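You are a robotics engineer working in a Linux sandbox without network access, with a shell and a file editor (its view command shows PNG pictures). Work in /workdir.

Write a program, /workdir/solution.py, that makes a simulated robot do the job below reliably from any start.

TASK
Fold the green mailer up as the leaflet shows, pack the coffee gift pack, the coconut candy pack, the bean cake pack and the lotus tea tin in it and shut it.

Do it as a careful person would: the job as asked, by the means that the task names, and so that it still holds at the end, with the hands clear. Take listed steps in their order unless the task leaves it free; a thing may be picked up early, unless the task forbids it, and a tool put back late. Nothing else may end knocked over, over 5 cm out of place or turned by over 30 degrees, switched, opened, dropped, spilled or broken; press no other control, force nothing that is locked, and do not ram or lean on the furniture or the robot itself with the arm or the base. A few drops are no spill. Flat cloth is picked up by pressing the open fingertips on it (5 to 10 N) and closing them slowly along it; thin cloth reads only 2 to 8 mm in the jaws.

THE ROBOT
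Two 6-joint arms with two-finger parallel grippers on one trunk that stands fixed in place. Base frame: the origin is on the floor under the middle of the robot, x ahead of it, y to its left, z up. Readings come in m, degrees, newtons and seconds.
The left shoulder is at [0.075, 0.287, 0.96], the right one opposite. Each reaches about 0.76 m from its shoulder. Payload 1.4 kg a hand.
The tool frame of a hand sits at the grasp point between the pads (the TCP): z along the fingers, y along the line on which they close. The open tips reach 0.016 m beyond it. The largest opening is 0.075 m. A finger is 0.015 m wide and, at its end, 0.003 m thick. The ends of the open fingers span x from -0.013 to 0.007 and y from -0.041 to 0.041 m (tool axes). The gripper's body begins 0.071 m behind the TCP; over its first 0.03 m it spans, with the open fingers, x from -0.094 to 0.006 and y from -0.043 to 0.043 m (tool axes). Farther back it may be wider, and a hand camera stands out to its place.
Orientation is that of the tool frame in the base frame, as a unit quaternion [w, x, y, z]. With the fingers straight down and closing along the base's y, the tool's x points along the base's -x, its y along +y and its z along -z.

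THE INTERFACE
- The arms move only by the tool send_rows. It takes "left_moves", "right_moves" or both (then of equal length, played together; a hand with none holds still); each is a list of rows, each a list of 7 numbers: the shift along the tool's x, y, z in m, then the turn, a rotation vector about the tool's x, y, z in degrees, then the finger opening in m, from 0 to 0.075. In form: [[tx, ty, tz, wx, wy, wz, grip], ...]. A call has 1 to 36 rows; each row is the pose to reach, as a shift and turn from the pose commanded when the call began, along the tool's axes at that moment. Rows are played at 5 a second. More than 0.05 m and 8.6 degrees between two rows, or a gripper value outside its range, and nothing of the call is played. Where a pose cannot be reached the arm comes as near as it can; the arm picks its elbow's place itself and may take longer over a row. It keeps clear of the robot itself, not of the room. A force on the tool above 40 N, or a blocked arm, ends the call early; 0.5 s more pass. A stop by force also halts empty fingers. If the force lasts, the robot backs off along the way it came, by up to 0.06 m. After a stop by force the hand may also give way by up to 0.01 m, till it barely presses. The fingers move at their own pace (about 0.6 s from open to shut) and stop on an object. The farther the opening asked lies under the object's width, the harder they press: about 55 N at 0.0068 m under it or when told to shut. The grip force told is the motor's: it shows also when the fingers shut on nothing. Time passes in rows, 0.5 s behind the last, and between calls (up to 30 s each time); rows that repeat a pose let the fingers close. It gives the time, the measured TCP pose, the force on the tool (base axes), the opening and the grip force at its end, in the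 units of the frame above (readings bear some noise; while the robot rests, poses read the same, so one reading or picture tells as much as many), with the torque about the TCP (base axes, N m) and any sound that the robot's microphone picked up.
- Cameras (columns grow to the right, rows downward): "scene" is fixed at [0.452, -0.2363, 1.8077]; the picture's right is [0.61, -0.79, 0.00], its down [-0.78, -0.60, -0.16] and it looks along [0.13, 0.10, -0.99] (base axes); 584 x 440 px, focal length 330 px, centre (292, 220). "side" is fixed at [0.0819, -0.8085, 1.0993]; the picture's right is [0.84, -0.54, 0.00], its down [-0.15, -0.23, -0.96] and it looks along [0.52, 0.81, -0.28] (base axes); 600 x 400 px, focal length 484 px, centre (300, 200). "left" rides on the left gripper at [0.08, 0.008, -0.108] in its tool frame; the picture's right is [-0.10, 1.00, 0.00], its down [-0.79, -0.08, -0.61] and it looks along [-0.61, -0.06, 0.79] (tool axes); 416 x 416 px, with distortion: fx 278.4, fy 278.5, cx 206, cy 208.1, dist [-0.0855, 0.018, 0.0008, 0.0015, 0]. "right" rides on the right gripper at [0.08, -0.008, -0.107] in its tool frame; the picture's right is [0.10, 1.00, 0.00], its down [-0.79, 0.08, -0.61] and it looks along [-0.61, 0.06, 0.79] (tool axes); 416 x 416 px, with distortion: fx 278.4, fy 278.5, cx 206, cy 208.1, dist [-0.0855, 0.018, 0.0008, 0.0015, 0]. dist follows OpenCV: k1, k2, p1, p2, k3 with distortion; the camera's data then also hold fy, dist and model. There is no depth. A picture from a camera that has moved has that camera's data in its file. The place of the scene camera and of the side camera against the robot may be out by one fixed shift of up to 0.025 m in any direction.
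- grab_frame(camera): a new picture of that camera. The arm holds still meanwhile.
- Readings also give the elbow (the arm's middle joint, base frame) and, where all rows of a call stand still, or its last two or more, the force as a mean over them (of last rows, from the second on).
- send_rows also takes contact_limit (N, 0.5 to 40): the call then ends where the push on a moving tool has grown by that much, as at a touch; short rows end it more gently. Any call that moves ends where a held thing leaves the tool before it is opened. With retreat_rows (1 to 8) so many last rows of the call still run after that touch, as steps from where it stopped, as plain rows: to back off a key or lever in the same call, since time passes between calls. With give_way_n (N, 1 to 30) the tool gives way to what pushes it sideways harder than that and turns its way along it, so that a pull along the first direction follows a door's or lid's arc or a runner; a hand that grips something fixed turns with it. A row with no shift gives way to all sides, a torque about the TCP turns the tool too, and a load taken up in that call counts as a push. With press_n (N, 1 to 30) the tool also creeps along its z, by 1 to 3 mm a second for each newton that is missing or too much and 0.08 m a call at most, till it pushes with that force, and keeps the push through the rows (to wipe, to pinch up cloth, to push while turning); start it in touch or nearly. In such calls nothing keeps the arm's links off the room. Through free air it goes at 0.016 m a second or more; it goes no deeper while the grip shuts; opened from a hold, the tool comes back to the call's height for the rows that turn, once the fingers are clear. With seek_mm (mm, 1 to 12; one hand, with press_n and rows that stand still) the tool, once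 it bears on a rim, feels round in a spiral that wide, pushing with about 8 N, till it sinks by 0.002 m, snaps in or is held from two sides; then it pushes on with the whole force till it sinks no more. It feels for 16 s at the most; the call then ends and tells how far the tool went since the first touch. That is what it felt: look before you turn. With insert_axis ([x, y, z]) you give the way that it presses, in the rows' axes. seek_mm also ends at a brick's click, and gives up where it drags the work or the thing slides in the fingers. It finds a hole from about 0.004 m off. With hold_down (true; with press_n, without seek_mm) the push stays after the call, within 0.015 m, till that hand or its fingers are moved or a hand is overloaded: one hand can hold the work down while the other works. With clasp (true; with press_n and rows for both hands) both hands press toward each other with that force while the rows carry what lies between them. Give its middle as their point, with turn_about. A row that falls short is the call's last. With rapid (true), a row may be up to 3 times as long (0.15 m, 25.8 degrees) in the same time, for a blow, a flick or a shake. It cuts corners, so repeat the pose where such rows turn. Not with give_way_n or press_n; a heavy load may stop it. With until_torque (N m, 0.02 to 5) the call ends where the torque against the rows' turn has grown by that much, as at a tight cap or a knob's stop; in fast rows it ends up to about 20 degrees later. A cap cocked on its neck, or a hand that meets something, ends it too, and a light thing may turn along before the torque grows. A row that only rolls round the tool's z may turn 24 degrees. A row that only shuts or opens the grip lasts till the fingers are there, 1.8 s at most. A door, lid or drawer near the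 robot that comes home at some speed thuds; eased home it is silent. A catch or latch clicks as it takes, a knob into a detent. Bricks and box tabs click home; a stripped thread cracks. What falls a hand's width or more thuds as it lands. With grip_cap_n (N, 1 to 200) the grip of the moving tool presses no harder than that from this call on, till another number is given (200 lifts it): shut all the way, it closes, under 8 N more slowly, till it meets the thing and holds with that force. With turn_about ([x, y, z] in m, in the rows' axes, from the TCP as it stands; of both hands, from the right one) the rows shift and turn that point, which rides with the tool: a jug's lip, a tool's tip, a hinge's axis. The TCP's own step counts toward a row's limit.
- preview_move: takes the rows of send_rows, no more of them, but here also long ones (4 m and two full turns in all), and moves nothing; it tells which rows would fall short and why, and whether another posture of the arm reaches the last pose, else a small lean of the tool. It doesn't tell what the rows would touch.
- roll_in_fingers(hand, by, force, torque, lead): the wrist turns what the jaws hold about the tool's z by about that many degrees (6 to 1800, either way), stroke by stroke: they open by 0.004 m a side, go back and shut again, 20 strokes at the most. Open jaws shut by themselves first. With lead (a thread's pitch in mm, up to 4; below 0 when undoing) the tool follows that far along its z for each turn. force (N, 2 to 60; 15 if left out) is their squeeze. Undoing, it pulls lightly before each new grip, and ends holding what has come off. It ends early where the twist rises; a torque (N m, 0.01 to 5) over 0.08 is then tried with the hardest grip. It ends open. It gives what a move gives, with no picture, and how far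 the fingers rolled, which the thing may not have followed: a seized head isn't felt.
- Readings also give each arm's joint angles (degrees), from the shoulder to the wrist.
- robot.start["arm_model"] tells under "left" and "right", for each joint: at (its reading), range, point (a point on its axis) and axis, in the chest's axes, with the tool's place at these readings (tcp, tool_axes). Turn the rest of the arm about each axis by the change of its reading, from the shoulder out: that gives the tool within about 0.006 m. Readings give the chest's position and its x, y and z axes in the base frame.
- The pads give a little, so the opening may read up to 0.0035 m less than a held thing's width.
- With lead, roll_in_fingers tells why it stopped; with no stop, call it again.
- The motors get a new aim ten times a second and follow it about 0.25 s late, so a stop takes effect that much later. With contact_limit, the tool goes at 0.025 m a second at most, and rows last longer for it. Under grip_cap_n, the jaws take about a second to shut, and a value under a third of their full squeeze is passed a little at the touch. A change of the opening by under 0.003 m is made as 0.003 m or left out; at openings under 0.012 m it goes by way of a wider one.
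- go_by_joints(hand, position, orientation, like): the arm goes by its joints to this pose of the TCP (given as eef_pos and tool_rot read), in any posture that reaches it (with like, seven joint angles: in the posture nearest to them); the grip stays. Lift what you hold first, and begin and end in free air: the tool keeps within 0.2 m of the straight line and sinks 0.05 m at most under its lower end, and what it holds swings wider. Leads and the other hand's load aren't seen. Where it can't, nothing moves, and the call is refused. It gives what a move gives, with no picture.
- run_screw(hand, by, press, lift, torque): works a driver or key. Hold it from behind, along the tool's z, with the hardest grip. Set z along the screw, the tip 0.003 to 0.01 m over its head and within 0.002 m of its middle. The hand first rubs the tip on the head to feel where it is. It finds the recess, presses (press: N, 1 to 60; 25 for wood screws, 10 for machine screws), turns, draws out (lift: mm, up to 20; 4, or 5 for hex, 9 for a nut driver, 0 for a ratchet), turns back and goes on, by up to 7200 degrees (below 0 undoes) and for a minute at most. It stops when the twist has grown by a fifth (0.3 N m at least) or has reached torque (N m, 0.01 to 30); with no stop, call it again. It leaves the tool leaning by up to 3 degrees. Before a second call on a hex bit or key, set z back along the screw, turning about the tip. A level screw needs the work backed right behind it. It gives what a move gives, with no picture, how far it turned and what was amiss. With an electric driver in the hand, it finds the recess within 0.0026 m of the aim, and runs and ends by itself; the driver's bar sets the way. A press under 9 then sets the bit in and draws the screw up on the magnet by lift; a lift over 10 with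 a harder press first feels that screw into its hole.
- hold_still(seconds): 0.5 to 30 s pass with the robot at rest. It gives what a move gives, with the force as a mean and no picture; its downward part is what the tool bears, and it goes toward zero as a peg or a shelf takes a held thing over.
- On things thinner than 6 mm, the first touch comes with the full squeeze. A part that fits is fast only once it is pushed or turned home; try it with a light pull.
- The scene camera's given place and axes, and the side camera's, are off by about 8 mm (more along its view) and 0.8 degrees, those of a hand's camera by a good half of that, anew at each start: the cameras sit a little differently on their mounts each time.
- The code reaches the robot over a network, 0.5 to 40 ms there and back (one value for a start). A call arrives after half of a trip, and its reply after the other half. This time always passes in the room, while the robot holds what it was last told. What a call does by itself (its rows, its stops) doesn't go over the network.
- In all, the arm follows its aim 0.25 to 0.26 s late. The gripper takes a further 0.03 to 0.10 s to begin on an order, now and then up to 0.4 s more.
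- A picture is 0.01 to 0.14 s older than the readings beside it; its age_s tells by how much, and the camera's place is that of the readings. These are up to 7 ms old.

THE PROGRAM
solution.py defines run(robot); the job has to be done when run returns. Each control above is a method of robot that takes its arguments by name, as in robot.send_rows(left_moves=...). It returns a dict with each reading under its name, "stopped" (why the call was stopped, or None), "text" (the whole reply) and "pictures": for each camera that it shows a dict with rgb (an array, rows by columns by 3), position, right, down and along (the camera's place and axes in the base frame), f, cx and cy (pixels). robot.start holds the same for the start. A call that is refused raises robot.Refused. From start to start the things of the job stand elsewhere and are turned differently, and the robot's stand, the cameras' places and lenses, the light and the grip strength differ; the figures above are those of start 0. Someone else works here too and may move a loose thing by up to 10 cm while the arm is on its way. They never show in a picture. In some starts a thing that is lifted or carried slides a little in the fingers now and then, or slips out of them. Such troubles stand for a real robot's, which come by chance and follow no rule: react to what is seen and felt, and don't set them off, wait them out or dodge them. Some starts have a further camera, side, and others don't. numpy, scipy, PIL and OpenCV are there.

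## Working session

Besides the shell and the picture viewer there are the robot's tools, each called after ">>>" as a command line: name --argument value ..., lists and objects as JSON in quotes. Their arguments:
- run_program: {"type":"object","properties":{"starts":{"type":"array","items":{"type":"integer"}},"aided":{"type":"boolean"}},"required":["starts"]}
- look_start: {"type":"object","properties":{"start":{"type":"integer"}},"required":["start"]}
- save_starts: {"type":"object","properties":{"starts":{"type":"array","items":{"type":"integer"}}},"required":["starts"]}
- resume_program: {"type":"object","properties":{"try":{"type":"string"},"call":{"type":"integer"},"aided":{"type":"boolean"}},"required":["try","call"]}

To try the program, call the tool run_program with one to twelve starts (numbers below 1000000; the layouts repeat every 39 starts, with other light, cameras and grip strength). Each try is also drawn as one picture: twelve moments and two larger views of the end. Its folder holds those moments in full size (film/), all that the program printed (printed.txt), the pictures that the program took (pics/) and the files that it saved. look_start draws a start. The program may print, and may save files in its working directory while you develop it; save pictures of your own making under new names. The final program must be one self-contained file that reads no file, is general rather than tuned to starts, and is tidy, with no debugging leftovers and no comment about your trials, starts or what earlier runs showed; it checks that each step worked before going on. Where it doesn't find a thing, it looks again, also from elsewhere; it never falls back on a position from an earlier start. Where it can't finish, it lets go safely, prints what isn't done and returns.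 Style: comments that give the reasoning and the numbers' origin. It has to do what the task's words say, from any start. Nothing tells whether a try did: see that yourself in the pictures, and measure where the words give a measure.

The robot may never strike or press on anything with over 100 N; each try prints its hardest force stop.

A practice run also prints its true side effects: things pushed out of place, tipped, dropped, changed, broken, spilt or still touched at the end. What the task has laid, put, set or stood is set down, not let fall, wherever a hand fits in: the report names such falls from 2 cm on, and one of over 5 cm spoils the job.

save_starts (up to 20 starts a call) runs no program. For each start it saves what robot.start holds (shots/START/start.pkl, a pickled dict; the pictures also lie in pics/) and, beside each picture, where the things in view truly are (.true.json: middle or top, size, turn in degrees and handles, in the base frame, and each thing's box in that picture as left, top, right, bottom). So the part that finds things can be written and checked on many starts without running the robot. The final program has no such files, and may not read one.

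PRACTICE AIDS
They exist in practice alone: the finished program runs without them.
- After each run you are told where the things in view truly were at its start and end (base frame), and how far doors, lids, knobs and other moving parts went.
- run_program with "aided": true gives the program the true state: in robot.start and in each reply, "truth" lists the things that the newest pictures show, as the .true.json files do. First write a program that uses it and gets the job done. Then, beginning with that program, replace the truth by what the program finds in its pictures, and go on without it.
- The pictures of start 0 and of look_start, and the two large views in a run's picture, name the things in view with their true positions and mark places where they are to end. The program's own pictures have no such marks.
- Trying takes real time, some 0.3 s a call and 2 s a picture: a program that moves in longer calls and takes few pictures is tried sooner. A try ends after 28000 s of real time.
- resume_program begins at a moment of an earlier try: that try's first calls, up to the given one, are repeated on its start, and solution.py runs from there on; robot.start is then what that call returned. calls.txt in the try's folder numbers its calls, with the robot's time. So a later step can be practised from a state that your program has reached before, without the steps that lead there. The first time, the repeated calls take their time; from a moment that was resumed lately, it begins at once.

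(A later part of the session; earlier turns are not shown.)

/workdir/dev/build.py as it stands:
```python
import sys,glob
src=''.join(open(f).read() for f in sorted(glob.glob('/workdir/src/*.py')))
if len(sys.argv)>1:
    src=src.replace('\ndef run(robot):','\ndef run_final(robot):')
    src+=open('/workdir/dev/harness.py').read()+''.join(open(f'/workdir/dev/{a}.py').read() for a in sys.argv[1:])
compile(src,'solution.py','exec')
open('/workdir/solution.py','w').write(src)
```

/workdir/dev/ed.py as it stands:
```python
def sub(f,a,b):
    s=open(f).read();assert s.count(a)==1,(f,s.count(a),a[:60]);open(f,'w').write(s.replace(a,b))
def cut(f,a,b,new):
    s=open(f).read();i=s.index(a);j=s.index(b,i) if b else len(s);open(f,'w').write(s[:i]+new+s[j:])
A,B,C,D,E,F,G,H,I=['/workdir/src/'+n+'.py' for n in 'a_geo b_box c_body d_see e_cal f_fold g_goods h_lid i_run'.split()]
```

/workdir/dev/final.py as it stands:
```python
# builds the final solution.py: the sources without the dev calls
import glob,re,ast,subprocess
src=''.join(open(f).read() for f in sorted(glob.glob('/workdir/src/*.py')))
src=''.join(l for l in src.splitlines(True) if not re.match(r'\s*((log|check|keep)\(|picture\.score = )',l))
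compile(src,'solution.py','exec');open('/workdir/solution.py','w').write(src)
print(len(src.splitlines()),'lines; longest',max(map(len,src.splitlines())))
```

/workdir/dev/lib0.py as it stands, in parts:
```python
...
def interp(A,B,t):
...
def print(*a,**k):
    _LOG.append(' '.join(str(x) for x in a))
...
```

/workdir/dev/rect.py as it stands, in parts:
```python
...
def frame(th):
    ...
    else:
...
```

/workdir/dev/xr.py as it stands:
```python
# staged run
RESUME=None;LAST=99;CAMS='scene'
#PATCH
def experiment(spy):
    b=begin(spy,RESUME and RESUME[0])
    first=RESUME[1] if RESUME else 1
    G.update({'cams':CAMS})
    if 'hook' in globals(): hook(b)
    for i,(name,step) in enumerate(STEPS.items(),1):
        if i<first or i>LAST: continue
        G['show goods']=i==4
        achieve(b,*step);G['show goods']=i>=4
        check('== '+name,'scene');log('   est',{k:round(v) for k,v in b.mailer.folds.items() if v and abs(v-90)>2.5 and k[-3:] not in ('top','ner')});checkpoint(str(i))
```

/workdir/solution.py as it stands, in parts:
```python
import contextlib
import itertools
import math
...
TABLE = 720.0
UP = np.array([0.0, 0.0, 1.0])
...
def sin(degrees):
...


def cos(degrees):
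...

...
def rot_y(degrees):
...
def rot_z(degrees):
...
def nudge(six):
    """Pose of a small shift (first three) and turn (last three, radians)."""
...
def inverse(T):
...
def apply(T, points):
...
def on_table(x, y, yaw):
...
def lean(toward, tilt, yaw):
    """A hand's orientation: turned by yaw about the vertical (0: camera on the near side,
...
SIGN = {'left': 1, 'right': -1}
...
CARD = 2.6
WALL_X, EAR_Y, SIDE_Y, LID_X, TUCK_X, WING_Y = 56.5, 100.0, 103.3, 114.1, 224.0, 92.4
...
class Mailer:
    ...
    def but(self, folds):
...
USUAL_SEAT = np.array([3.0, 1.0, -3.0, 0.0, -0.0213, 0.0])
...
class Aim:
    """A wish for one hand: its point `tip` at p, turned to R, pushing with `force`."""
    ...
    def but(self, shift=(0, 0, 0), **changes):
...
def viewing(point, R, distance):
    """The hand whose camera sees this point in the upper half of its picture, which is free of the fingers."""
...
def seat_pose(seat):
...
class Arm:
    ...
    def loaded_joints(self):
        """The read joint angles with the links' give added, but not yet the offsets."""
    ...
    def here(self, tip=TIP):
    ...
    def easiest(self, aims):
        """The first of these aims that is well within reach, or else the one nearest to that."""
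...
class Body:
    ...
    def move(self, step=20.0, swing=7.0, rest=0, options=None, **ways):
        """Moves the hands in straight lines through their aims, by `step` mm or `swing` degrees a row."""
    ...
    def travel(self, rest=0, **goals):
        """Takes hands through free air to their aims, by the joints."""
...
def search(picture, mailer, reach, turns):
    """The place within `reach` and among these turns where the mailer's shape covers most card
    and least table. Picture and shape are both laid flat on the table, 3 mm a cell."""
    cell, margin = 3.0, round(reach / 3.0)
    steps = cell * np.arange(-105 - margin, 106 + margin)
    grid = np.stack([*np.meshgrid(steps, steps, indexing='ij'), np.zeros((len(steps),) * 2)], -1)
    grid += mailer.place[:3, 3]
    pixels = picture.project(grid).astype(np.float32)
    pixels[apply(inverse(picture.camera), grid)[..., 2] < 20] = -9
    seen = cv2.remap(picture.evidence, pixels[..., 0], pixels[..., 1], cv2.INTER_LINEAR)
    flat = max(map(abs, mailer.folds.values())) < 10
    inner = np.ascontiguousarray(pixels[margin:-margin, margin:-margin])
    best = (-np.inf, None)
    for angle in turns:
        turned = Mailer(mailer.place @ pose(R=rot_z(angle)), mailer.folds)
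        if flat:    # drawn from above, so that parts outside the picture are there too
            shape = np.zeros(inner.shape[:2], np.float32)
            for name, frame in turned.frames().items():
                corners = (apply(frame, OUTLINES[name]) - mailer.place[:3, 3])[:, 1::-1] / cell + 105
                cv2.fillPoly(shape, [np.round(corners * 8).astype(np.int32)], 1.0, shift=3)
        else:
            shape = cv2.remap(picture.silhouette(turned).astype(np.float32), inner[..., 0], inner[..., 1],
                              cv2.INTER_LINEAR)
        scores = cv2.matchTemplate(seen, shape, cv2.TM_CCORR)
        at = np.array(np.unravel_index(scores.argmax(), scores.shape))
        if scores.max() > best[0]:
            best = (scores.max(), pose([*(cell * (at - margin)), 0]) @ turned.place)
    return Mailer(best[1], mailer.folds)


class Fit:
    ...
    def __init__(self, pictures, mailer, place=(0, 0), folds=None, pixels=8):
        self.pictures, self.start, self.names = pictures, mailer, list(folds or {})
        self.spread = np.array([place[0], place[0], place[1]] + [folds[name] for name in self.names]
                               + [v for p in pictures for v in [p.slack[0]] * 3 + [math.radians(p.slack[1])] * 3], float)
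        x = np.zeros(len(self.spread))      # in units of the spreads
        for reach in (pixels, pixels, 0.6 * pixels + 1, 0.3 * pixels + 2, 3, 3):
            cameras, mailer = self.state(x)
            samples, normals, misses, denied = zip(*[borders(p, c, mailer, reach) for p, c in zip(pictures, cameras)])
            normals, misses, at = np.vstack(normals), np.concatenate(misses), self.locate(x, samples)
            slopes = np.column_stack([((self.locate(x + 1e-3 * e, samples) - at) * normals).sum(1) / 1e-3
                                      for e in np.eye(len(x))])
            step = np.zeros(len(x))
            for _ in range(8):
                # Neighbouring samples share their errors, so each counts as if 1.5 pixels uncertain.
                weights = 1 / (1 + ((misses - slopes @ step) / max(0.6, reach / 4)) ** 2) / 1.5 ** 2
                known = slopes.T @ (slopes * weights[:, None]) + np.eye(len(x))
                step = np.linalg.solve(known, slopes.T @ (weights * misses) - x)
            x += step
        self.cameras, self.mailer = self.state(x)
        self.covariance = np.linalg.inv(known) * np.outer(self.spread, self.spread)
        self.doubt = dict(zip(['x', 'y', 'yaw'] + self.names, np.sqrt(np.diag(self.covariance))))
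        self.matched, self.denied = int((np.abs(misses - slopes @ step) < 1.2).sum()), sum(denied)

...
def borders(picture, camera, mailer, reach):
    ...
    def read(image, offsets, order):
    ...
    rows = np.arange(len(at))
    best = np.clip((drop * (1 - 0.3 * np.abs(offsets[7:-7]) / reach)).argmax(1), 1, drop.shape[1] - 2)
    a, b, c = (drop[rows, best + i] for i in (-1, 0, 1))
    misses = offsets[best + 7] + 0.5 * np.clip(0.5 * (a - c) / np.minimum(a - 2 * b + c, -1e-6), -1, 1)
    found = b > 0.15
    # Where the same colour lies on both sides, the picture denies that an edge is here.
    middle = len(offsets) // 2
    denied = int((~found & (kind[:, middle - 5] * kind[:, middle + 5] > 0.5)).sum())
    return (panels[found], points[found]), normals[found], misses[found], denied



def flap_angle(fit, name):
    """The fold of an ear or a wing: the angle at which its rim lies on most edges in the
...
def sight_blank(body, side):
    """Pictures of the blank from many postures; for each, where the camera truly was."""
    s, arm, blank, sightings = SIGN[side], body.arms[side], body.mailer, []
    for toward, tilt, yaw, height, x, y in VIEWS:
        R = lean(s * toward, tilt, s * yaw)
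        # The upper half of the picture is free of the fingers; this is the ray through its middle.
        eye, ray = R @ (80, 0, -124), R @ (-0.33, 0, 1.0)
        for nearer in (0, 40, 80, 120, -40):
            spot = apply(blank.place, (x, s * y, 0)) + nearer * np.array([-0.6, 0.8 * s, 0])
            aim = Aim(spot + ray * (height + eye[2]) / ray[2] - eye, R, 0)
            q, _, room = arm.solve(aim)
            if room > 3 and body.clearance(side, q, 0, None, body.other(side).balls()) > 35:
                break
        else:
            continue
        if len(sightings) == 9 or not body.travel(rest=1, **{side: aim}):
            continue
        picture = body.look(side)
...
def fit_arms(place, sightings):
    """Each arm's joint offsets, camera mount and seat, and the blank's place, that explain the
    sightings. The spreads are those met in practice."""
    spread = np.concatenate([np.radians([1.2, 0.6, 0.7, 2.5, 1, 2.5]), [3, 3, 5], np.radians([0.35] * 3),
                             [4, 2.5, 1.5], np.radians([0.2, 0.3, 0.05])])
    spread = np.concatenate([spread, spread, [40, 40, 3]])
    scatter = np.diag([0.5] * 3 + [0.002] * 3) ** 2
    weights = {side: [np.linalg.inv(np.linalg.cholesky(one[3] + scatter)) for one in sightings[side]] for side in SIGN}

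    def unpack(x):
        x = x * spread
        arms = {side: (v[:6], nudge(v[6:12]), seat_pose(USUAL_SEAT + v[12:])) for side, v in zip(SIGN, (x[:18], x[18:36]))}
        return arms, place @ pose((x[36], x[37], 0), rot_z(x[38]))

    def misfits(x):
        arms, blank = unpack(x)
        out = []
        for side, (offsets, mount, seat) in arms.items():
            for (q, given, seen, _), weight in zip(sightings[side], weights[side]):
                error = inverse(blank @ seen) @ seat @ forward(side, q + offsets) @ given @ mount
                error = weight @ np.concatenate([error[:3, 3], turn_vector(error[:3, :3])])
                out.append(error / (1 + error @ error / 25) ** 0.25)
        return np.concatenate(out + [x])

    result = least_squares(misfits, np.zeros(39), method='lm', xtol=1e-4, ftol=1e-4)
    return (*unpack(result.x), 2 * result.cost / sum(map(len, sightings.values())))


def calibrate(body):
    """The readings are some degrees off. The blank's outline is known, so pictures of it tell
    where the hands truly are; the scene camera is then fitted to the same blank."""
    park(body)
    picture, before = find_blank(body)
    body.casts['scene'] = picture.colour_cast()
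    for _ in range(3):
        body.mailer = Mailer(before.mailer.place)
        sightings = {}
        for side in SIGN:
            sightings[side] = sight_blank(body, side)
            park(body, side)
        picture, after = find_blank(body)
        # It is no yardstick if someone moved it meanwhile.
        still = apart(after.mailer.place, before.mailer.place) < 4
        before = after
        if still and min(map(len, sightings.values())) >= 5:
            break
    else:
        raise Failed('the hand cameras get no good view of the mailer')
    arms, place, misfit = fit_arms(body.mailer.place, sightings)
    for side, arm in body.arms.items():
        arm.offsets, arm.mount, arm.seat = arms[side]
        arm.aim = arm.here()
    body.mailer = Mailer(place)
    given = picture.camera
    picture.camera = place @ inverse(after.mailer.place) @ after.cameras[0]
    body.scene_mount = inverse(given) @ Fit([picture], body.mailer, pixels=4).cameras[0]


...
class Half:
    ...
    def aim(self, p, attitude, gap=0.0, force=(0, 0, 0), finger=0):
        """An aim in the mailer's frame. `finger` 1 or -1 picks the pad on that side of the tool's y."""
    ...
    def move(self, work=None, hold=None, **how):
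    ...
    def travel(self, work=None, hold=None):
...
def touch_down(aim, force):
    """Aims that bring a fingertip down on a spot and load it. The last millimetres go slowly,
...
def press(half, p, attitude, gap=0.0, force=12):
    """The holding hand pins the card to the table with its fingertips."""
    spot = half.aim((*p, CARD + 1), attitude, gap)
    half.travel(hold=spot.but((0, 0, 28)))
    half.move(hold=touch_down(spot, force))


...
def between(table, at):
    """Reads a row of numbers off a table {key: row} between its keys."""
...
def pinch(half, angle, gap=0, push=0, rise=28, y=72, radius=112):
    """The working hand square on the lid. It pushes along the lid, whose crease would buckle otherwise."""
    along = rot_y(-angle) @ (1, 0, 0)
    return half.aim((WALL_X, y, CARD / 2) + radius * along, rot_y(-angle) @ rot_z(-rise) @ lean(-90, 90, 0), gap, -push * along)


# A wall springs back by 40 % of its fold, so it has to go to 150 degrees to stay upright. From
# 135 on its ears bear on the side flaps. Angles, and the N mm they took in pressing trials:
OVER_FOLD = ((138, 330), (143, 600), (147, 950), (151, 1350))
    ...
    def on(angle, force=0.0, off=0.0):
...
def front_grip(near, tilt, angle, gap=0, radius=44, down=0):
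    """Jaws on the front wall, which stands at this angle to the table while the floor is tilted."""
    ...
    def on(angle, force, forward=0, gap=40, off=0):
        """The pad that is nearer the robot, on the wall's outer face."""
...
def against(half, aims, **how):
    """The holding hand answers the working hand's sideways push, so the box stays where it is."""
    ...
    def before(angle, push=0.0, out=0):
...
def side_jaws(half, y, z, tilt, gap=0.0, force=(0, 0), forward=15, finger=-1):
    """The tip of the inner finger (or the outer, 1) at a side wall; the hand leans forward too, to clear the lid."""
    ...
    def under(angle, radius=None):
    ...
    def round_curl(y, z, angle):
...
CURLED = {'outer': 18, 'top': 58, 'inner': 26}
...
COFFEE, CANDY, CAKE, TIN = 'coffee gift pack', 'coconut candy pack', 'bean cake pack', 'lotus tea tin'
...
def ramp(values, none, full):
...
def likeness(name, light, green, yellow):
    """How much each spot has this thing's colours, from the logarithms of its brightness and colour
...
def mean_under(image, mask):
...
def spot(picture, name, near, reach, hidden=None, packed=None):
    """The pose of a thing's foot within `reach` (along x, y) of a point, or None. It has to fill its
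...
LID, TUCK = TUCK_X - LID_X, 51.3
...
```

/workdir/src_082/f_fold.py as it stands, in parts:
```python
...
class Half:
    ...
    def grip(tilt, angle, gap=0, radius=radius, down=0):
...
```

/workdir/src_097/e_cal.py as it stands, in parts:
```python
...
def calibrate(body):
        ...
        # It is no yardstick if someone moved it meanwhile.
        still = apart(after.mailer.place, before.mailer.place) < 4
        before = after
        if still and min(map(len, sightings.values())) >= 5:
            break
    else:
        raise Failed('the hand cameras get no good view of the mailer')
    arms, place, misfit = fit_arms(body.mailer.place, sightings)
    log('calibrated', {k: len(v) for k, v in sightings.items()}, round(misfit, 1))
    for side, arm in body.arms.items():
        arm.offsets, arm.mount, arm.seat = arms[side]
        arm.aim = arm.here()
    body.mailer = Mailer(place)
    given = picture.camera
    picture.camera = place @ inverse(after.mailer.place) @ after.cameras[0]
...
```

```bash
cd /workdir && cat src/h_lid.py; python3 -m pyflakes solution.py 2>&1 | head; awk 'length>124' solution.py | wc -l
```

```text
# ---------------------------------------------------------------- shutting

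HINGE = np.array([WALL_X, 0, LID_X - WALL_X + CARD / 2])
LID, TUCK = TUCK_X - LID_X, 51.3
# Here both hands reach the lid from their sides.
SHUTTING_PLACE = on_table(385, 0, 0)


def on_tuck(lid, tuck, radius, y, off=0.0):
    """A point of the tuck, `off` its middle plane toward the outside."""
    return HINGE + (0, y, 0) + rot_y(-lid) @ (LID * UP + rot_y(-tuck) @ (off, 0, radius))


# A crease yields at about 1.1 N mm for each mm of its length: 190 for the tuck, 110 for a wing.

def crease_tuck(half):
    """Bends the tuck no farther than it needs to get in: its springing back is what holds the lid shut.
    The hand turns later than the tuck, or the fingers would ride up on its rim."""
    def behind(angle, torque=0.0, out=0):
        return half.aim(on_tuck(0, angle, 40, 48 + out, 5), sideways(np.interp(angle, (20, 100), (-10, 45))), 0,
                        rot_y(-angle) @ (-torque / 36, 0, 0))

    half.travel(behind(-30, out=70))
    half.move([behind(-30)])
    for first, last in ((-20, 20), (30, 60), (70, 100)):
        against(half, [behind(a, np.interp(a, (0, 20, 100), (0, 160, 190))) for a in range(first, last + 1, 10)], step=8, swing=8, rest=1)
        check('tuck %d' % last)
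    against(half, [behind(80, 110), behind(60, 30), behind(40), behind(20)], step=15, swing=15)
    half.move([behind(20, out=70)])
    half.body.mailer.folds['tuck'] = 42
    check('tuck')


def fold_wing(half):
    """Sweeps a wing forward and squeezes it onto the lid; it springs back to 90 degrees."""
    def sweep(angle, torque=0.0, out=0, wider=0):
        """The finger nearer the robot follows the wing; the other one stays behind the lid."""
        along, normal = np.array([-sin(angle), cos(angle), 0]), np.array([-cos(angle), -sin(angle), 0])
        p = (WALL_X, WING_Y + out, 116) + 37 * along - (np.interp(angle, (0, 60), (4.5, 2)) + wider) * normal
        gap = 45 if angle <= 90 else WALL_X + np.interp(angle, (90, 130, 170), (8.5, 6, 1)) - p[0]
        return half.aim(p, sideways(0), gap, torque / 37 * normal, -1)

    half.travel(sweep(-40, out=40))
    half.move([sweep(-40)], step=15)
    check('at wing')
    for first, last in ((-30, 40), (50, 90), (100, 130), (140, 170)):
        against(half, [sweep(a, np.interp(a, (0, 20, 130, 160), (0, 90, 110, 0))) for a in range(first, last + 1, 10)], step=8, rest=1)
        check('wing %d gap %.1f' % (last, half.worker.gap))
    half.move([sweep(a, wider=3) for a in (150, 130, 110, 90)] + [sweep(90, out=50)], step=15)
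    half.body.mailer.folds[half.side + ' wing'] = 90
    check('wing')


def seize(half, grip, out, down):
    """Takes a panel from the side and presses the box on the table by it."""
    half.travel(grip.but(half.body.mailer.place[:3, 1] * out * half.s, gap=50))
    half.move([grip.but(gap=50)])
    half.move([grip], rest=2)
    half.move([grip.but(force=-down * UP)])


def unhand(half, out):
    grip = half.worker.aim.but(force=(0, 0, 0))
    half.move([grip, grip, grip.but(gap=24), grip.but(gap=24), grip.but(half.body.mailer.place[:3, 1] * out * half.s, gap=24)])


def by_tuck(half, lid, tuck, down=0):
    return half.aim(on_tuck(lid, tuck, 22, 68), sideways(min(64, lid + tuck)), 0, -down * UP)


# The least folds that will do. A wing at less than this would come down on the side wall's top.
LID_FLAPS = {'tuck': 27, 'right wing': 78, 'left wing': 78}


def crease_lid(body):
    """Folds the tuck and the right wing, and in the next round the left wing. The other hand
    holds the box by the lid while its own wing is flat, and by the tuck after that."""
    slide_box(body, SHUTTING_PLACE, 14)
    folds = body.mailer.folds
    missing = [name for name, least in LID_FLAPS.items() if folds[name] < least]
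    half, other = (Half(body, side) for side in (SIGN if missing == ['left wing'] else reversed(SIGN)))
    by_lid = other.side == 'left' and folds['left wing'] < 40
    if by_lid:
        seize(other, pinch(other, 90, rise=22), 95, 9)
    else:
        seize(other, by_tuck(other, 0, 50), 60, 5)
    if 'tuck' in missing:
        crease_tuck(half)
    if half.side + ' wing' in missing:
        fold_wing(half)
    unhand(other, 95 if by_lid else 60)


def lid_creased(body):
    see_wings(body, recognise(body, [{'tuck': tuck} for tuck in (0, 25, 50)], lid=3, tuck=8))
    log('flaps', {name: body.mailer.folds[name] for name in LID_FLAPS})
    return all(body.mailer.folds[name] >= least for name, least in LID_FLAPS.items())


def on_flap(half, lid, tuck, torque=0.0, lid_torque=0.0):
    """The nearer finger on the tuck, with the force that gives both creases these torques. Once the
    tuck is square the other finger bears on the lid, so the first cannot slip off the rim."""
    gap, forward = 52, 26
    radius = min(40, (gap * cos(lid - forward) - 5.3) / sin(tuck))      # 5.3: half the card and the tip's corner
    across = torque / radius
    along = (lid_torque - across * (radius + LID * cos(tuck))) / (LID * sin(tuck))
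    return half.aim(on_tuck(lid, tuck, radius, 10, CARD / 2), facing(forward, 35), gap,
                    rot_y(-lid - tuck) @ (-across, 0, along), -1)


def lower_lid(half):
    """Brings the lid half way down with a finger on the tuck. While the tuck is too steep for
    that, the other hand draws it forward."""
    other, folds = Half(half.body, half.holder.side), half.body.mailer.folds
    steep = folds['lid'] + folds['tuck'] < 68
    if steep:
        seize(other, by_tuck(other, folds['lid'], folds['tuck']), 60, 5)
        other.move([by_tuck(other, (folds['lid'] + 25) / 2, 48, 5), by_tuck(other, 25, 45, 4)], step=6, rest=1)
        folds.update(lid=25, tuck=45)
    lid, tuck = folds['lid'], folds['tuck']
    landing = on_flap(half, lid, tuck)
    half.travel(landing.but(30 * UP))
    half.move([landing.but(5 * UP), landing, on_flap(half, lid + 1, tuck + 3, 50, 200)], step=10)
    check('landed')
    if steep:
        unhand(other, 60)
    half.move([on_flap(half, a, max(54, tuck + 6), 60, 200) for a in np.linspace(lid, 46, 4)[1:]], step=8, rest=1)
    folds.update(lid=46, tuck=54)
    check('handed')


def tuck_in(half):
    """Bends the tuck under while the lid goes down. Its rim passes the front wall's top with the
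    lid at 63 degrees, and has to be at 103 by then; 112 leaves 8 mm to spare."""
    extra = np.zeros(3)
    for lid, tuck in ((50, 65), (53, 78), (54, 90), (55, 100), (57, 108), (60, 111), (63, 112), (66, 110)):
        aim = on_flap(half, lid, tuck, np.interp(tuck, (45, 80), (0, 200)), 200)
        for _ in range(3):
            half.move([aim.but(force=aim.force + extra)], step=5, rest=2)
            # The arm gives by about 5 mm a newton, so what it lacks in place it lacks in force.
            error = (aim.p - half.worker.here(aim.tip).p) * (1, 0, 1)
            check('bend %d %d e%s f%s gap %.0f' % (lid, tuck, error[::2], (aim.force + extra)[::2], half.worker.gap))
            extra = np.clip(extra + 0.14 * error, -3, 3)
            if np.linalg.norm(error) < 3.5:
                break
        if np.linalg.norm(error) > 10:
            half.move([aim.but((-15, 0, rise), force=(0, 0, 0), gap=OPEN) for rise in (15, 80)])
            raise Failed('the tuck does not bend under')
    half.move([on_lid(half, 70, 3, 20, 52)], step=4)


def on_lid(half, lid, down, forward=14, gap=62):
    """The farther finger on the lid, 42 mm from its front edge."""
    return half.aim(on_tuck(lid, 0, -42, 10, 5.3), facing(forward, 35), gap, -down * UP, 1)


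def press_lid(half):
    half.move([on_lid(half, *press) for press in ((74, 3), (80, 4), (86, 5), (90, 7), (90, 9))], step=4, rest=2)
    # Pictures hardly tell the last degrees, but the finger does: on a shut lid it stands 62 to 64 mm high.
    half.body.pressed_shut = half.reached(half.worker)[2] < 68
    check('pressed')
    half.move([on_lid(half, 90, 0), on_lid(half, 80, 0)], step=5)
    half.move([on_lid(half, 80, 0).but((-20, 0, 70))])


def shut_lid(body):
    half, other = (Half(body, side) for side in SIGN)
    if body.mailer.folds['lid'] > 68:       # the tuck is in already
        half.travel(on_lid(half, 60, 0).but(30 * UP))
        press_lid(half)
        return
    if body.mailer.folds['lid'] < 20:
        slide_box(body, SHUTTING_PLACE, 14)
    lower_lid(half)
    # The other hand stands on the table behind the box, which would slide away otherwise. It is
    # turned by its fingers' taper, so that a finger's back lies flat on the wall.
    stop = other.aim((WALL_X + 10, -25, 0), facing(6, 38) @ rot_x(17))
    other.travel(stop.but((12, 0, 35)))
    other.move([stop.but((8, 0, 10))] + touch_down(stop, 12))
    check('stop')
    tuck_in(half)
    press_lid(half)
    let_go(half, (10, 0, 40))
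    body.mailer.folds.update(lid=90, tuck=88)


def lid_shut(body):
    """A lid whose tuck is not behind the front wall springs back to about 50 degrees."""
    guesses = ((0, 42), (15, 50), (30, 55), (45, 55), (60, 60), (90, 88))
    recognise(body, [{'lid': lid, 'tuck': tuck} for lid, tuck in guesses], lid=6, tuck=8)
    return body.mailer.folds['lid'] > 78 and body.pressed_shut
python3.13: No module named pyflakes
13
```

```bash
cd /workdir && grep -nE '^.{121,}$' src/*.py | grep -vE ':\s*(log|check)\(' | cut -d: -f1,3- | sed 's/^src\/\(.\)_[a-z]*.py:/\1:/'
```

```text
d:                               + [v for p in pictures for v in [p.slack[0]] * 3 + [math.radians(p.slack[1])] * 3], float)
e:            sightings.append((arm.loaded_joints(), given, inverse(blank.place) @ picture.camera, fit.covariance[3:, 3:]))
e:        arms = {side: (v[:6], nudge(v[6:12]), seat_pose(USUAL_SEAT + v[12:])) for side, v in zip(SIGN, (x[:18], x[18:36]))}
f:                    body.move(step=10, options={'contact_limit': 8}, **{side: [here.but((TABLE + 10 - here.p[2]) * UP)]})
f:    return half.aim((WALL_X, y, CARD / 2) + radius * along, rot_y(-angle) @ rot_z(-rise) @ lean(-90, 90, 0), gap, -push * along)
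f:    near.move([front_grip(near, t, a) for t, a, _ in lowering(folds['floor'])] + [front_grip(near, 0, 85)], step=8, rest=1)
f:    near.move([on(107, 4, -17, 0), on(112, 4.5, -16, 10), on(118, 5, -13, 22), on(126, 5, -8), on(134, 5.5)], step=3, rest=1)
f:        p = (end * WALL_X, EAR_Y, z) + np.interp(angle, (20, 90), (41, 36)) * along - (4.5 + 2 * sin(angle) ** 2 + off) * normal
f:            return behind(angle, push, attitude=(np.interp(angle, (20, 85), (-84, -66)), 52, np.interp(angle, (20, 85), (0, 24))))
f:    half.move([behind(a, off=3) for a in range(150, 89, -20)] + [behind(105, off=22, z=40).but((-end * 10, 0, 0))], step=15)
f:        against(half, [before(a, np.interp(a, (bent - 15, bent), (2.4, 0))) for a in (*range(bent + 10, last, -10), last)],
f:        half.move([round_curl(SIDE_Y + 50 * cos(a) + 4 * sin(a), 50 * sin(a) - 4 * cos(a), a) for a in range(18, 91, 9)],
f:        half.move([side_jaws(half, 200, 14, 62), under(18, 50).but(R=side_jaws(half, 0, 0, 62).R)], [hold(0, 10)], step=10)
f:        y, z = (np.interp(angle, (0, 110), (SIDE_Y, 96.5)), 60) + radius * np.array([-sin(angle), cos(angle)]) - 3 * normal
f:        return side_jaws(half, y, z, tilt, max(0, outside - y) / cos(tilt), force, np.interp(angle, (100, 160), (15, 25)))
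g:    shape = cv2.resize(cv2.fillPoly(np.zeros((324, 324), np.float32), [corners], 1.0), (81, 81), interpolation=cv2.INTER_AREA)
g:    for text, at, size, stroke in (('CA', (196, 326), 2.25, 11), ('PHE', (311, 326), 2.25, 11), ('40g', (290, 366), 1.15, 5)):
g:    spread = np.maximum(mean_under(image * image, mask) - mean_under(image, mask) ** 2, 0.06 ** 2)   # more than the grain's
g:        return mean_under(filled[window], shape) * np.sqrt(np.abs(free) * (0.4 + 0.6 * free)) * ramp(true, 0.03, 0.2) * pure
g:    return on_table(x[at[0] + 40], y[at[1] + 40], angle) if best > (0.52 if name == COFFEE else 0.55 if packed else 0.62) else None
g:    pinks = [likeness(TIN, None, *(image - np.median(image[picture.evidence < 0]) for image in (picture.green, picture.yellow)))
g:SLOTS = {COFFEE: (5, 42, 61, 42, 14), CANDY: (6, -44, -63, 38, 14), CAKE: (-18, -2, -2, 56, 4), TIN: (30, -2, -2, 42, 14)}
g:    depth = width / 2 if name == TIN else min(length / 2 / (abs(place[0, 0]) + 1e-6), width / 2 / (abs(place[0, 1]) + 1e-6))
g:        body.travel(rest=1, **{side: arm.easiest([viewing(near, lean(toward, tilt, toward), 280) for tilt in (5, -10, 20)])})
g:    body.move(**{side: [lifted, lifted.but((0, lane - lifted.p[1], 0)), lifted.but(p=leant.p + 18 * UP, R=lean(0, 20, 0)),
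g:    on_top = any(abs(y - place[1, 3]) < 35 for other, place in body.stowed.items() if other != name and other in (COFFEE, CANDY))
h:        against(half, [behind(a, np.interp(a, (0, 20, 100), (0, 160, 190))) for a in range(first, last + 1, 10)], step=8, swing=8, rest=1)
h:        against(half, [sweep(a, np.interp(a, (0, 20, 130, 160), (0, 90, 110, 0))) for a in range(first, last + 1, 10)], step=8, rest=1)
h:    half.move([grip, grip, grip.but(gap=24), grip.but(gap=24), grip.but(half.body.mailer.place[:3, 1] * out * half.s, gap=24)])
i:    ends = [place[1, 3] + s * SIZES[name][0] / 2 for name, place in places.items() if place is not None for s in (-1, 1)]
i:    shapes = [{'outer': outer, 'top': 0, 'inner': 0} for outer in (0, 40)] + [CURLED, {**CURLED, 'outer': 40, 'inner': 55}]
```

```bash
cd /workdir && cp -r src src_100 && python3 - <<'EOF'
exec(open('/workdir/dev/ed.py').read())
sub(A,'import contextlib\n','''"""Folds the green mailer, packs the four goods in it and shuts it.

The flat blank, whose outline is known, first serves to calibrate the arms and cameras. From then on
a model of the mailer (its place and every crease) is fitted to pictures, and all moves are written
in its frame. The arms are soft, so a push is made by commanding the joints beyond their place.
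Each step of the leaflet is worked at, looked at, and taken up again if it is not done.
"""
import contextlib
''')
sub(D,'''        self.spread = np.array([place[0], place[0], place[1]] + [folds[name] for name in self.names]
                               + [v for p in pictures for v in [p.slack[0]] * 3 + [math.radians(p.slack[1])] * 3], float)
''','''        slacks = [v for p in pictures for v in [p.slack[0]] * 3 + [math.radians(p.slack[1])] * 3]
        self.spread = np.array([place[0], place[0], place[1]] + [folds[name] for name in self.names] + slacks, float)
''')
sub(D,'''misses[found], denied



def flap_angle''','''misses[found], denied


def flap_angle''')
sub(D,'''scores.max()
''','''scores.max()

''') if False else None
sub(E,'''            sightings.append((arm.loaded_joints(), given, inverse(blank.place) @ picture.camera, fit.covariance[3:, 3:]))
''','''            seen = inverse(blank.place) @ picture.camera
            sightings.append((arm.loaded_joints(), given, seen, fit.covariance[3:, 3:]))
''')
sub(E,'''        arms = {side: (v[:6], nudge(v[6:12]), seat_pose(USUAL_SEAT + v[12:])) for side, v in zip(SIGN, (x[:18], x[18:36]))}
''','''        arms = {side: (v[:6], nudge(v[6:12]), seat_pose(USUAL_SEAT + v[12:]))
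                for side, v in zip(SIGN, (x[:18], x[18:36]))}
''')
sub(E,'''sightings. The spreads are those met in practice."""''','''sightings. The spreads share out the 2 to 6 degrees and few millimetres that a hand may be off."""''')
sub(E,'''            spot = apply(blank.place, (x, s * y, 0)) + nearer''','''            target = apply(blank.place, (x, s * y, 0)) + nearer''')
sub(E,'Aim(spot + ray','Aim(target + ray')
sub(E,'''    result = least_squares(misfits, np.zeros(39), method='lm', xtol=1e-4, ftol=1e-4)
    return (*unpack(result.x), 2 * result.cost / sum(map(len, sightings.values())))
''','''    return unpack(least_squares(misfits, np.zeros(39), method='lm', xtol=1e-4, ftol=1e-4).x)
''')
sub(E,'arms, place, misfit = fit_arms','arms, place = fit_arms')
sub(E,", round(misfit, 1))",")")
sub(F,'''                    body.move(step=10, options={'contact_limit': 8}, **{side: [here.but((TABLE + 10 - here.p[2]) * UP)]})
''','''                    down = here.but((TABLE + 10 - here.p[2]) * UP)
                    body.move(step=10, options={'contact_limit': 8}, **{side: [down]})
''')
sub(F,'''    spot = half.aim((*p, CARD + 1), attitude, gap)
    half.travel(hold=spot.but((0, 0, 28)))
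    half.move(hold=touch_down(spot, force))
''','''    pin = half.aim((*p, CARD + 1), attitude, gap)
    half.travel(hold=pin.but((0, 0, 28)))
    half.move(hold=touch_down(pin, force))
''')
sub(F,'''    along = rot_y(-angle) @ (1, 0, 0)
    return half.aim((WALL_X, y, CARD / 2) + radius * along, rot_y(-angle) @ rot_z(-rise) @ lean(-90, 90, 0), gap, -push * along)
''','''    along, R = rot_y(-angle) @ (1, 0, 0), rot_y(-angle) @ rot_z(-rise) @ lean(-90, 90, 0)
    return half.aim((WALL_X, y, CARD / 2) + radius * along, R, gap, -push * along)
''')
sub(F,'Angles, and the N mm they took in pressing trials:','Angles, and the torque in N mm that holds the wall there:')
sub(F,'''+ [front_grip(near, 0, 85)], step=8, rest=1)''','''+ [front_grip(near, 0, 85)],
              step=8, rest=1)''')
sub(F,'''on(134, 5.5)], step=3, rest=1)''','''on(134, 5.5)],
              step=3, rest=1)''')
sub(F,'''        p = (end * WALL_X, EAR_Y, z) + np.interp(angle, (20, 90), (41, 36)) * along - (4.5 + 2 * sin(angle) ** 2 + off) * normal
''','''        radius, back = np.interp(angle, (20, 90), (41, 36)), 4.5 + 2 * sin(angle) ** 2 + off
        p = (end * WALL_X, EAR_Y, z) + radius * along - back * normal
''')
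sub(F,'''            return behind(angle, push, attitude=(np.interp(angle, (20, 85), (-84, -66)), 52, np.interp(angle, (20, 85), (0, 24))))
''','''            return behind(angle, push, attitude=between({20: (-84, 52, 0), 85: (-66, 52, 24)}, angle))

''')
sub(F,'''    half.move([behind(a, off=3) for a in range(150, 89, -20)] + [behind(105, off=22, z=40).but((-end * 10, 0, 0))], step=15)
''','''    clear = behind(105, off=22, z=40).but((-end * 10, 0, 0))
    half.move([behind(a, off=3) for a in range(150, 89, -20)] + [clear], step=15)
''')
sub(F,'''        against(half, [before(a, np.interp(a, (bent - 15, bent), (2.4, 0))) for a in (*range(bent + 10, last, -10), last)],
                step=6, rest=1)
''','''        against(half, [before(a, np.interp(a, (bent - 15, bent), (2.4, 0)))
                       for a in (*range(bent + 10, last, -10), last)], step=6, rest=1)
''')
sub(F,'''        half.move([round_curl(SIDE_Y + 50 * cos(a) + 4 * sin(a), 50 * sin(a) - 4 * cos(a), a) for a in range(18, 91, 9)],
                  step=8, rest=2)
''','''        half.move([round_curl(SIDE_Y + 50 * cos(a) + 4 * sin(a), 50 * sin(a) - 4 * cos(a), a)
                   for a in range(18, 91, 9)], step=8, rest=2)
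''')
sub(F,'''under(18, 50).but(R=side_jaws(half, 0, 0, 62).R)], [hold(0, 10)], step=10)''','''under(18, 50).but(R=side_jaws(half, 0, 0, 62).R)],
                  [hold(0, 10)], step=10)''')
sub(F,'''        y, z = (np.interp(angle, (0, 110), (SIDE_Y, 96.5)), 60) + radius * np.array([-sin(angle), cos(angle)]) - 3 * normal
''','''        crease = np.interp(angle, (0, 110), (SIDE_Y, 96.5)), 60
        y, z = crease + radius * np.array([-sin(angle), cos(angle)]) - 3 * normal
''')
sub(F,'''        return side_jaws(half, y, z, tilt, max(0, outside - y) / cos(tilt), force, np.interp(angle, (100, 160), (15, 25)))
''','''        gap = max(0, outside - y) / cos(tilt)
        return side_jaws(half, y, z, tilt, gap, force, np.interp(angle, (100, 160), (15, 25)))
''')
sub(G,'''    shape = cv2.resize(cv2.fillPoly(np.zeros((324, 324), np.float32), [corners], 1.0), (81, 81), interpolation=cv2.INTER_AREA)
''','''    fine = cv2.fillPoly(np.zeros((324, 324), np.float32), [corners], 1.0)
    shape = cv2.resize(fine, (81, 81), interpolation=cv2.INTER_AREA)
''')
sub(G,"""('PHE', (311, 326), 2.25, 11), ('40g',""","""('PHE', (311, 326), 2.25, 11),
                                   ('40g',""")
sub(G,'''    spread = np.maximum(mean_under(image * image, mask) - mean_under(image, mask) ** 2, 0.06 ** 2)   # more than the grain's
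''','''    # The least spread is set above the cameras' grain, so that bare table does not match by chance.
    spread = np.maximum(mean_under(image * image, mask) - mean_under(image, mask) ** 2, 0.06 ** 2)
''')
sub(G,'''        return mean_under(filled[window], shape) * np.sqrt(np.abs(free) * (0.4 + 0.6 * free)) * ramp(true, 0.03, 0.2) * pure
''','''        free = np.sqrt(np.abs(free) * (0.4 + 0.6 * free))
        return mean_under(filled[window], shape) * free * ramp(true, 0.03, 0.2) * pure
''')
sub(G,'''    return on_table(x[at[0] + 40], y[at[1] + 40], angle) if best > (0.52 if name == COFFEE else 0.55 if packed else 0.62) else None
''','''    least = 0.52 if name == COFFEE else 0.55 if packed else 0.62
    return on_table(x[at[0] + 40], y[at[1] + 40], angle) if best > least else None
''')
sub(G,'''    pinks = [likeness(TIN, None, *(image - np.median(image[picture.evidence < 0]) for image in (picture.green, picture.yellow)))
             for picture in pictures]
''','''    pinks = [likeness(TIN, None, *(image - np.median(image[p.evidence < 0]) for image in (p.green, p.yellow)))
             for p in pictures]
''')
sub(G,'''CANDY: (6, -44, -63, 38, 14), CAKE:''','''CANDY: (6, -44, -63, 38, 14),
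         CAKE:''')
sub(G,'''    depth = width / 2 if name == TIN else min(length / 2 / (abs(place[0, 0]) + 1e-6), width / 2 / (abs(place[0, 1]) + 1e-6))
    spot_behind = place[:3, 3] + (-depth - 20, 0, height - 9)
    behind = body.arms[side].easiest([Aim(spot_behind, lean(180, 32, yaw), 0) for yaw in (-90, 90)])
''','''    depth = width / 2 if name == TIN else min((length, width) / (2 * np.abs(place[0, :2]) + 1e-6))
    start = place[:3, 3] + (-depth - 20, 0, height - 9)
    behind = body.arms[side].easiest([Aim(start, lean(180, 32, yaw), 0) for yaw in (-90, 90)])
''')
sub(G,'''        body.travel(rest=1, **{side: arm.easiest([viewing(near, lean(toward, tilt, toward), 280) for tilt in (5, -10, 20)])})
''','''        views = [viewing(near, lean(toward, tilt, toward), 280) for tilt in (5, -10, 20)]
        body.travel(rest=1, **{side: arm.easiest(views)})
''')
sub(G,'''lifted.but((0, lane - lifted.p[1], 0)), lifted.but(p=leant.p + 18 * UP, R=lean(0, 20, 0)),
                        leant.but(18 * UP, gap=0)]})''','''lifted.but((0, lane - lifted.p[1], 0)),
                        lifted.but(p=leant.p + 18 * UP, R=lean(0, 20, 0)), leant.but(18 * UP, gap=0)]})''')
sub(G,'''for other, place in body.stowed.items() if other != name and other in (COFFEE, CANDY))''','''for other, place in body.stowed.items()
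                 if other != name and other in (COFFEE, CANDY))''')
sub(H,'''(0, 160, 190))) for a in range(first, last + 1, 10)], step=8, swing=8, rest=1)''','''(0, 160, 190))) for a in range(first, last + 1, 10)],
                step=8, swing=8, rest=1)''')
sub(H,'''(0, 90, 110, 0))) for a in range(first, last + 1, 10)], step=8, rest=1)''','''(0, 90, 110, 0)))
                       for a in range(first, last + 1, 10)], step=8, rest=1)''')
sub(H,'''    half.move([grip, grip, grip.but(gap=24), grip.but(gap=24), grip.but(half.body.mailer.place[:3, 1] * out * half.s, gap=24)])
''','''    loose = grip.but(gap=24)
    half.move([grip, grip, loose, loose, loose.but(half.body.mailer.place[:3, 1] * out * half.s)])
''')
sub(I,'''for name, place in places.items() if place is not None for s in (-1, 1)]''','''for name, place in places.items() if place is not None
            for s in (-1, 1)]''')
sub(I,'''    shapes = [{'outer': outer, 'top': 0, 'inner': 0} for outer in (0, 40)] + [CURLED, {**CURLED, 'outer': 40, 'inner': 55}]
''','''    shapes = [{'outer': outer, 'top': 0, 'inner': 0} for outer in (0, 40)]
    shapes += [CURLED, {**CURLED, 'outer': 40, 'inner': 55}]
''')
s=open(E).read(); open(E,'w').write('\n'+s if not s.startswith('\n\n') else s)
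for f in (B,C,D,F):
    s=open(f).read(); open(f,'w').write('\n\n'+s.lstrip('\n'))
EOF
python3 dev/final.py; python3 - <<'EOF'
import ast,re
s=open('/workdir/solution.py').read();t=ast.parse(s)
# unused module-level names, unused locals, undefined names
import builtins,collections
names=collections.Counter(n.id for n in ast.walk(t) if isinstance(n,ast.Name) and isinstance(n.ctx,ast.Load))
attrs=collections.Counter(n.attr for n in ast.walk(t) if isinstance(n,ast.Attribute) and isinstance(n.ctx,ast.Load))
for n in ast.walk(t):
    if isinstance(n,(ast.FunctionDef,ast.ClassDef)) and not names[n.name] and not attrs[n.name] and n.name not in('__init__','run'): print('unused def',n.name)
    if isinstance(n,ast.Attribute) and isinstance(n.ctx,ast.Store) and not attrs[n.attr]: print('unused attr',n.attr,n.lineno)
for n in t.body:
    if isinstance(n,ast.Assign):
        for m in ast.walk(n):
            if isinstance(m,ast.Name) and isinstance(m.ctx,ast.Store) and not names[m.id]: print('unused const',m.id)
for f in ast.walk(t):
    if isinstance(f,ast.FunctionDef):
        st={m.id for m in ast.walk(f) if isinstance(m,ast.Name) and isinstance(m.ctx,ast.Store)}|{a.arg for a in f.args.args}
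        ld={m.id for m in ast.walk(f) if isinstance(m,ast.Name) and isinstance(m.ctx,ast.Load)}
        u=st-ld-{'_','self'}
        if u: print('unused local',f.name,u)
bound={m.id for m in ast.walk(t) if isinstance(m,ast.Name) and isinstance(m.ctx,ast.Store)}|{a.arg for a in ast.walk(t) if isinstance(a,ast.arg)}|{n.name for n in ast.walk(t) if isinstance(n,(ast.FunctionDef,ast.ClassDef,ast.ExceptHandler))}|{(a.asname or a.name) for a in ast.walk(t) if isinstance(a,ast.alias)}|set(dir(builtins))
print('undefined',set(names)-bound)
print([l for l in s.splitlines() if re.search(r'trial|practice|start \d|truth|\bopen\(|pickle|TODO|debug',l)])
print(len(re.findall(r'\n\n\n\n',s)))
EOF
```

```text
2288 lines; longest 120
unused attr doubt 694
unused const TUCK
undefined set()
[]
4
```

```bash
cd /workdir && grep -n "doubt\|\bTUCK\b" dev/xr.py dev/build.py dev/lib*.py dev/spy*.py 2>/dev/null | head -3; python3 - <<'EOF'
exec(open('/workdir/dev/ed.py').read())
import re,glob
sub(D,'''        self.doubt = dict(zip(['x', 'y', 'yaw'] + self.names, np.sqrt(np.diag(self.covariance))))
''','')
sub(H,'LID, TUCK = TUCK_X - LID_X, 51.3','LID = TUCK_X - LID_X')
for f in sorted(glob.glob('/workdir/src/*.py')):
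    s=open(f).read().rstrip('\n')+'\n'; open(f,'w').write(s)
EOF
python3 dev/final.py; python3 - <<'EOF'
import re
s=open('/workdir/solution.py').read()
print(len(re.findall(r'\n\n\n\n',s)), [s[m.end():m.end()+40] for m in re.finditer(r'\n\n\n\n',s)])
EOF
cp solution.py dev/final_101.py
```

```text
2283 lines; longest 120
0 []
```

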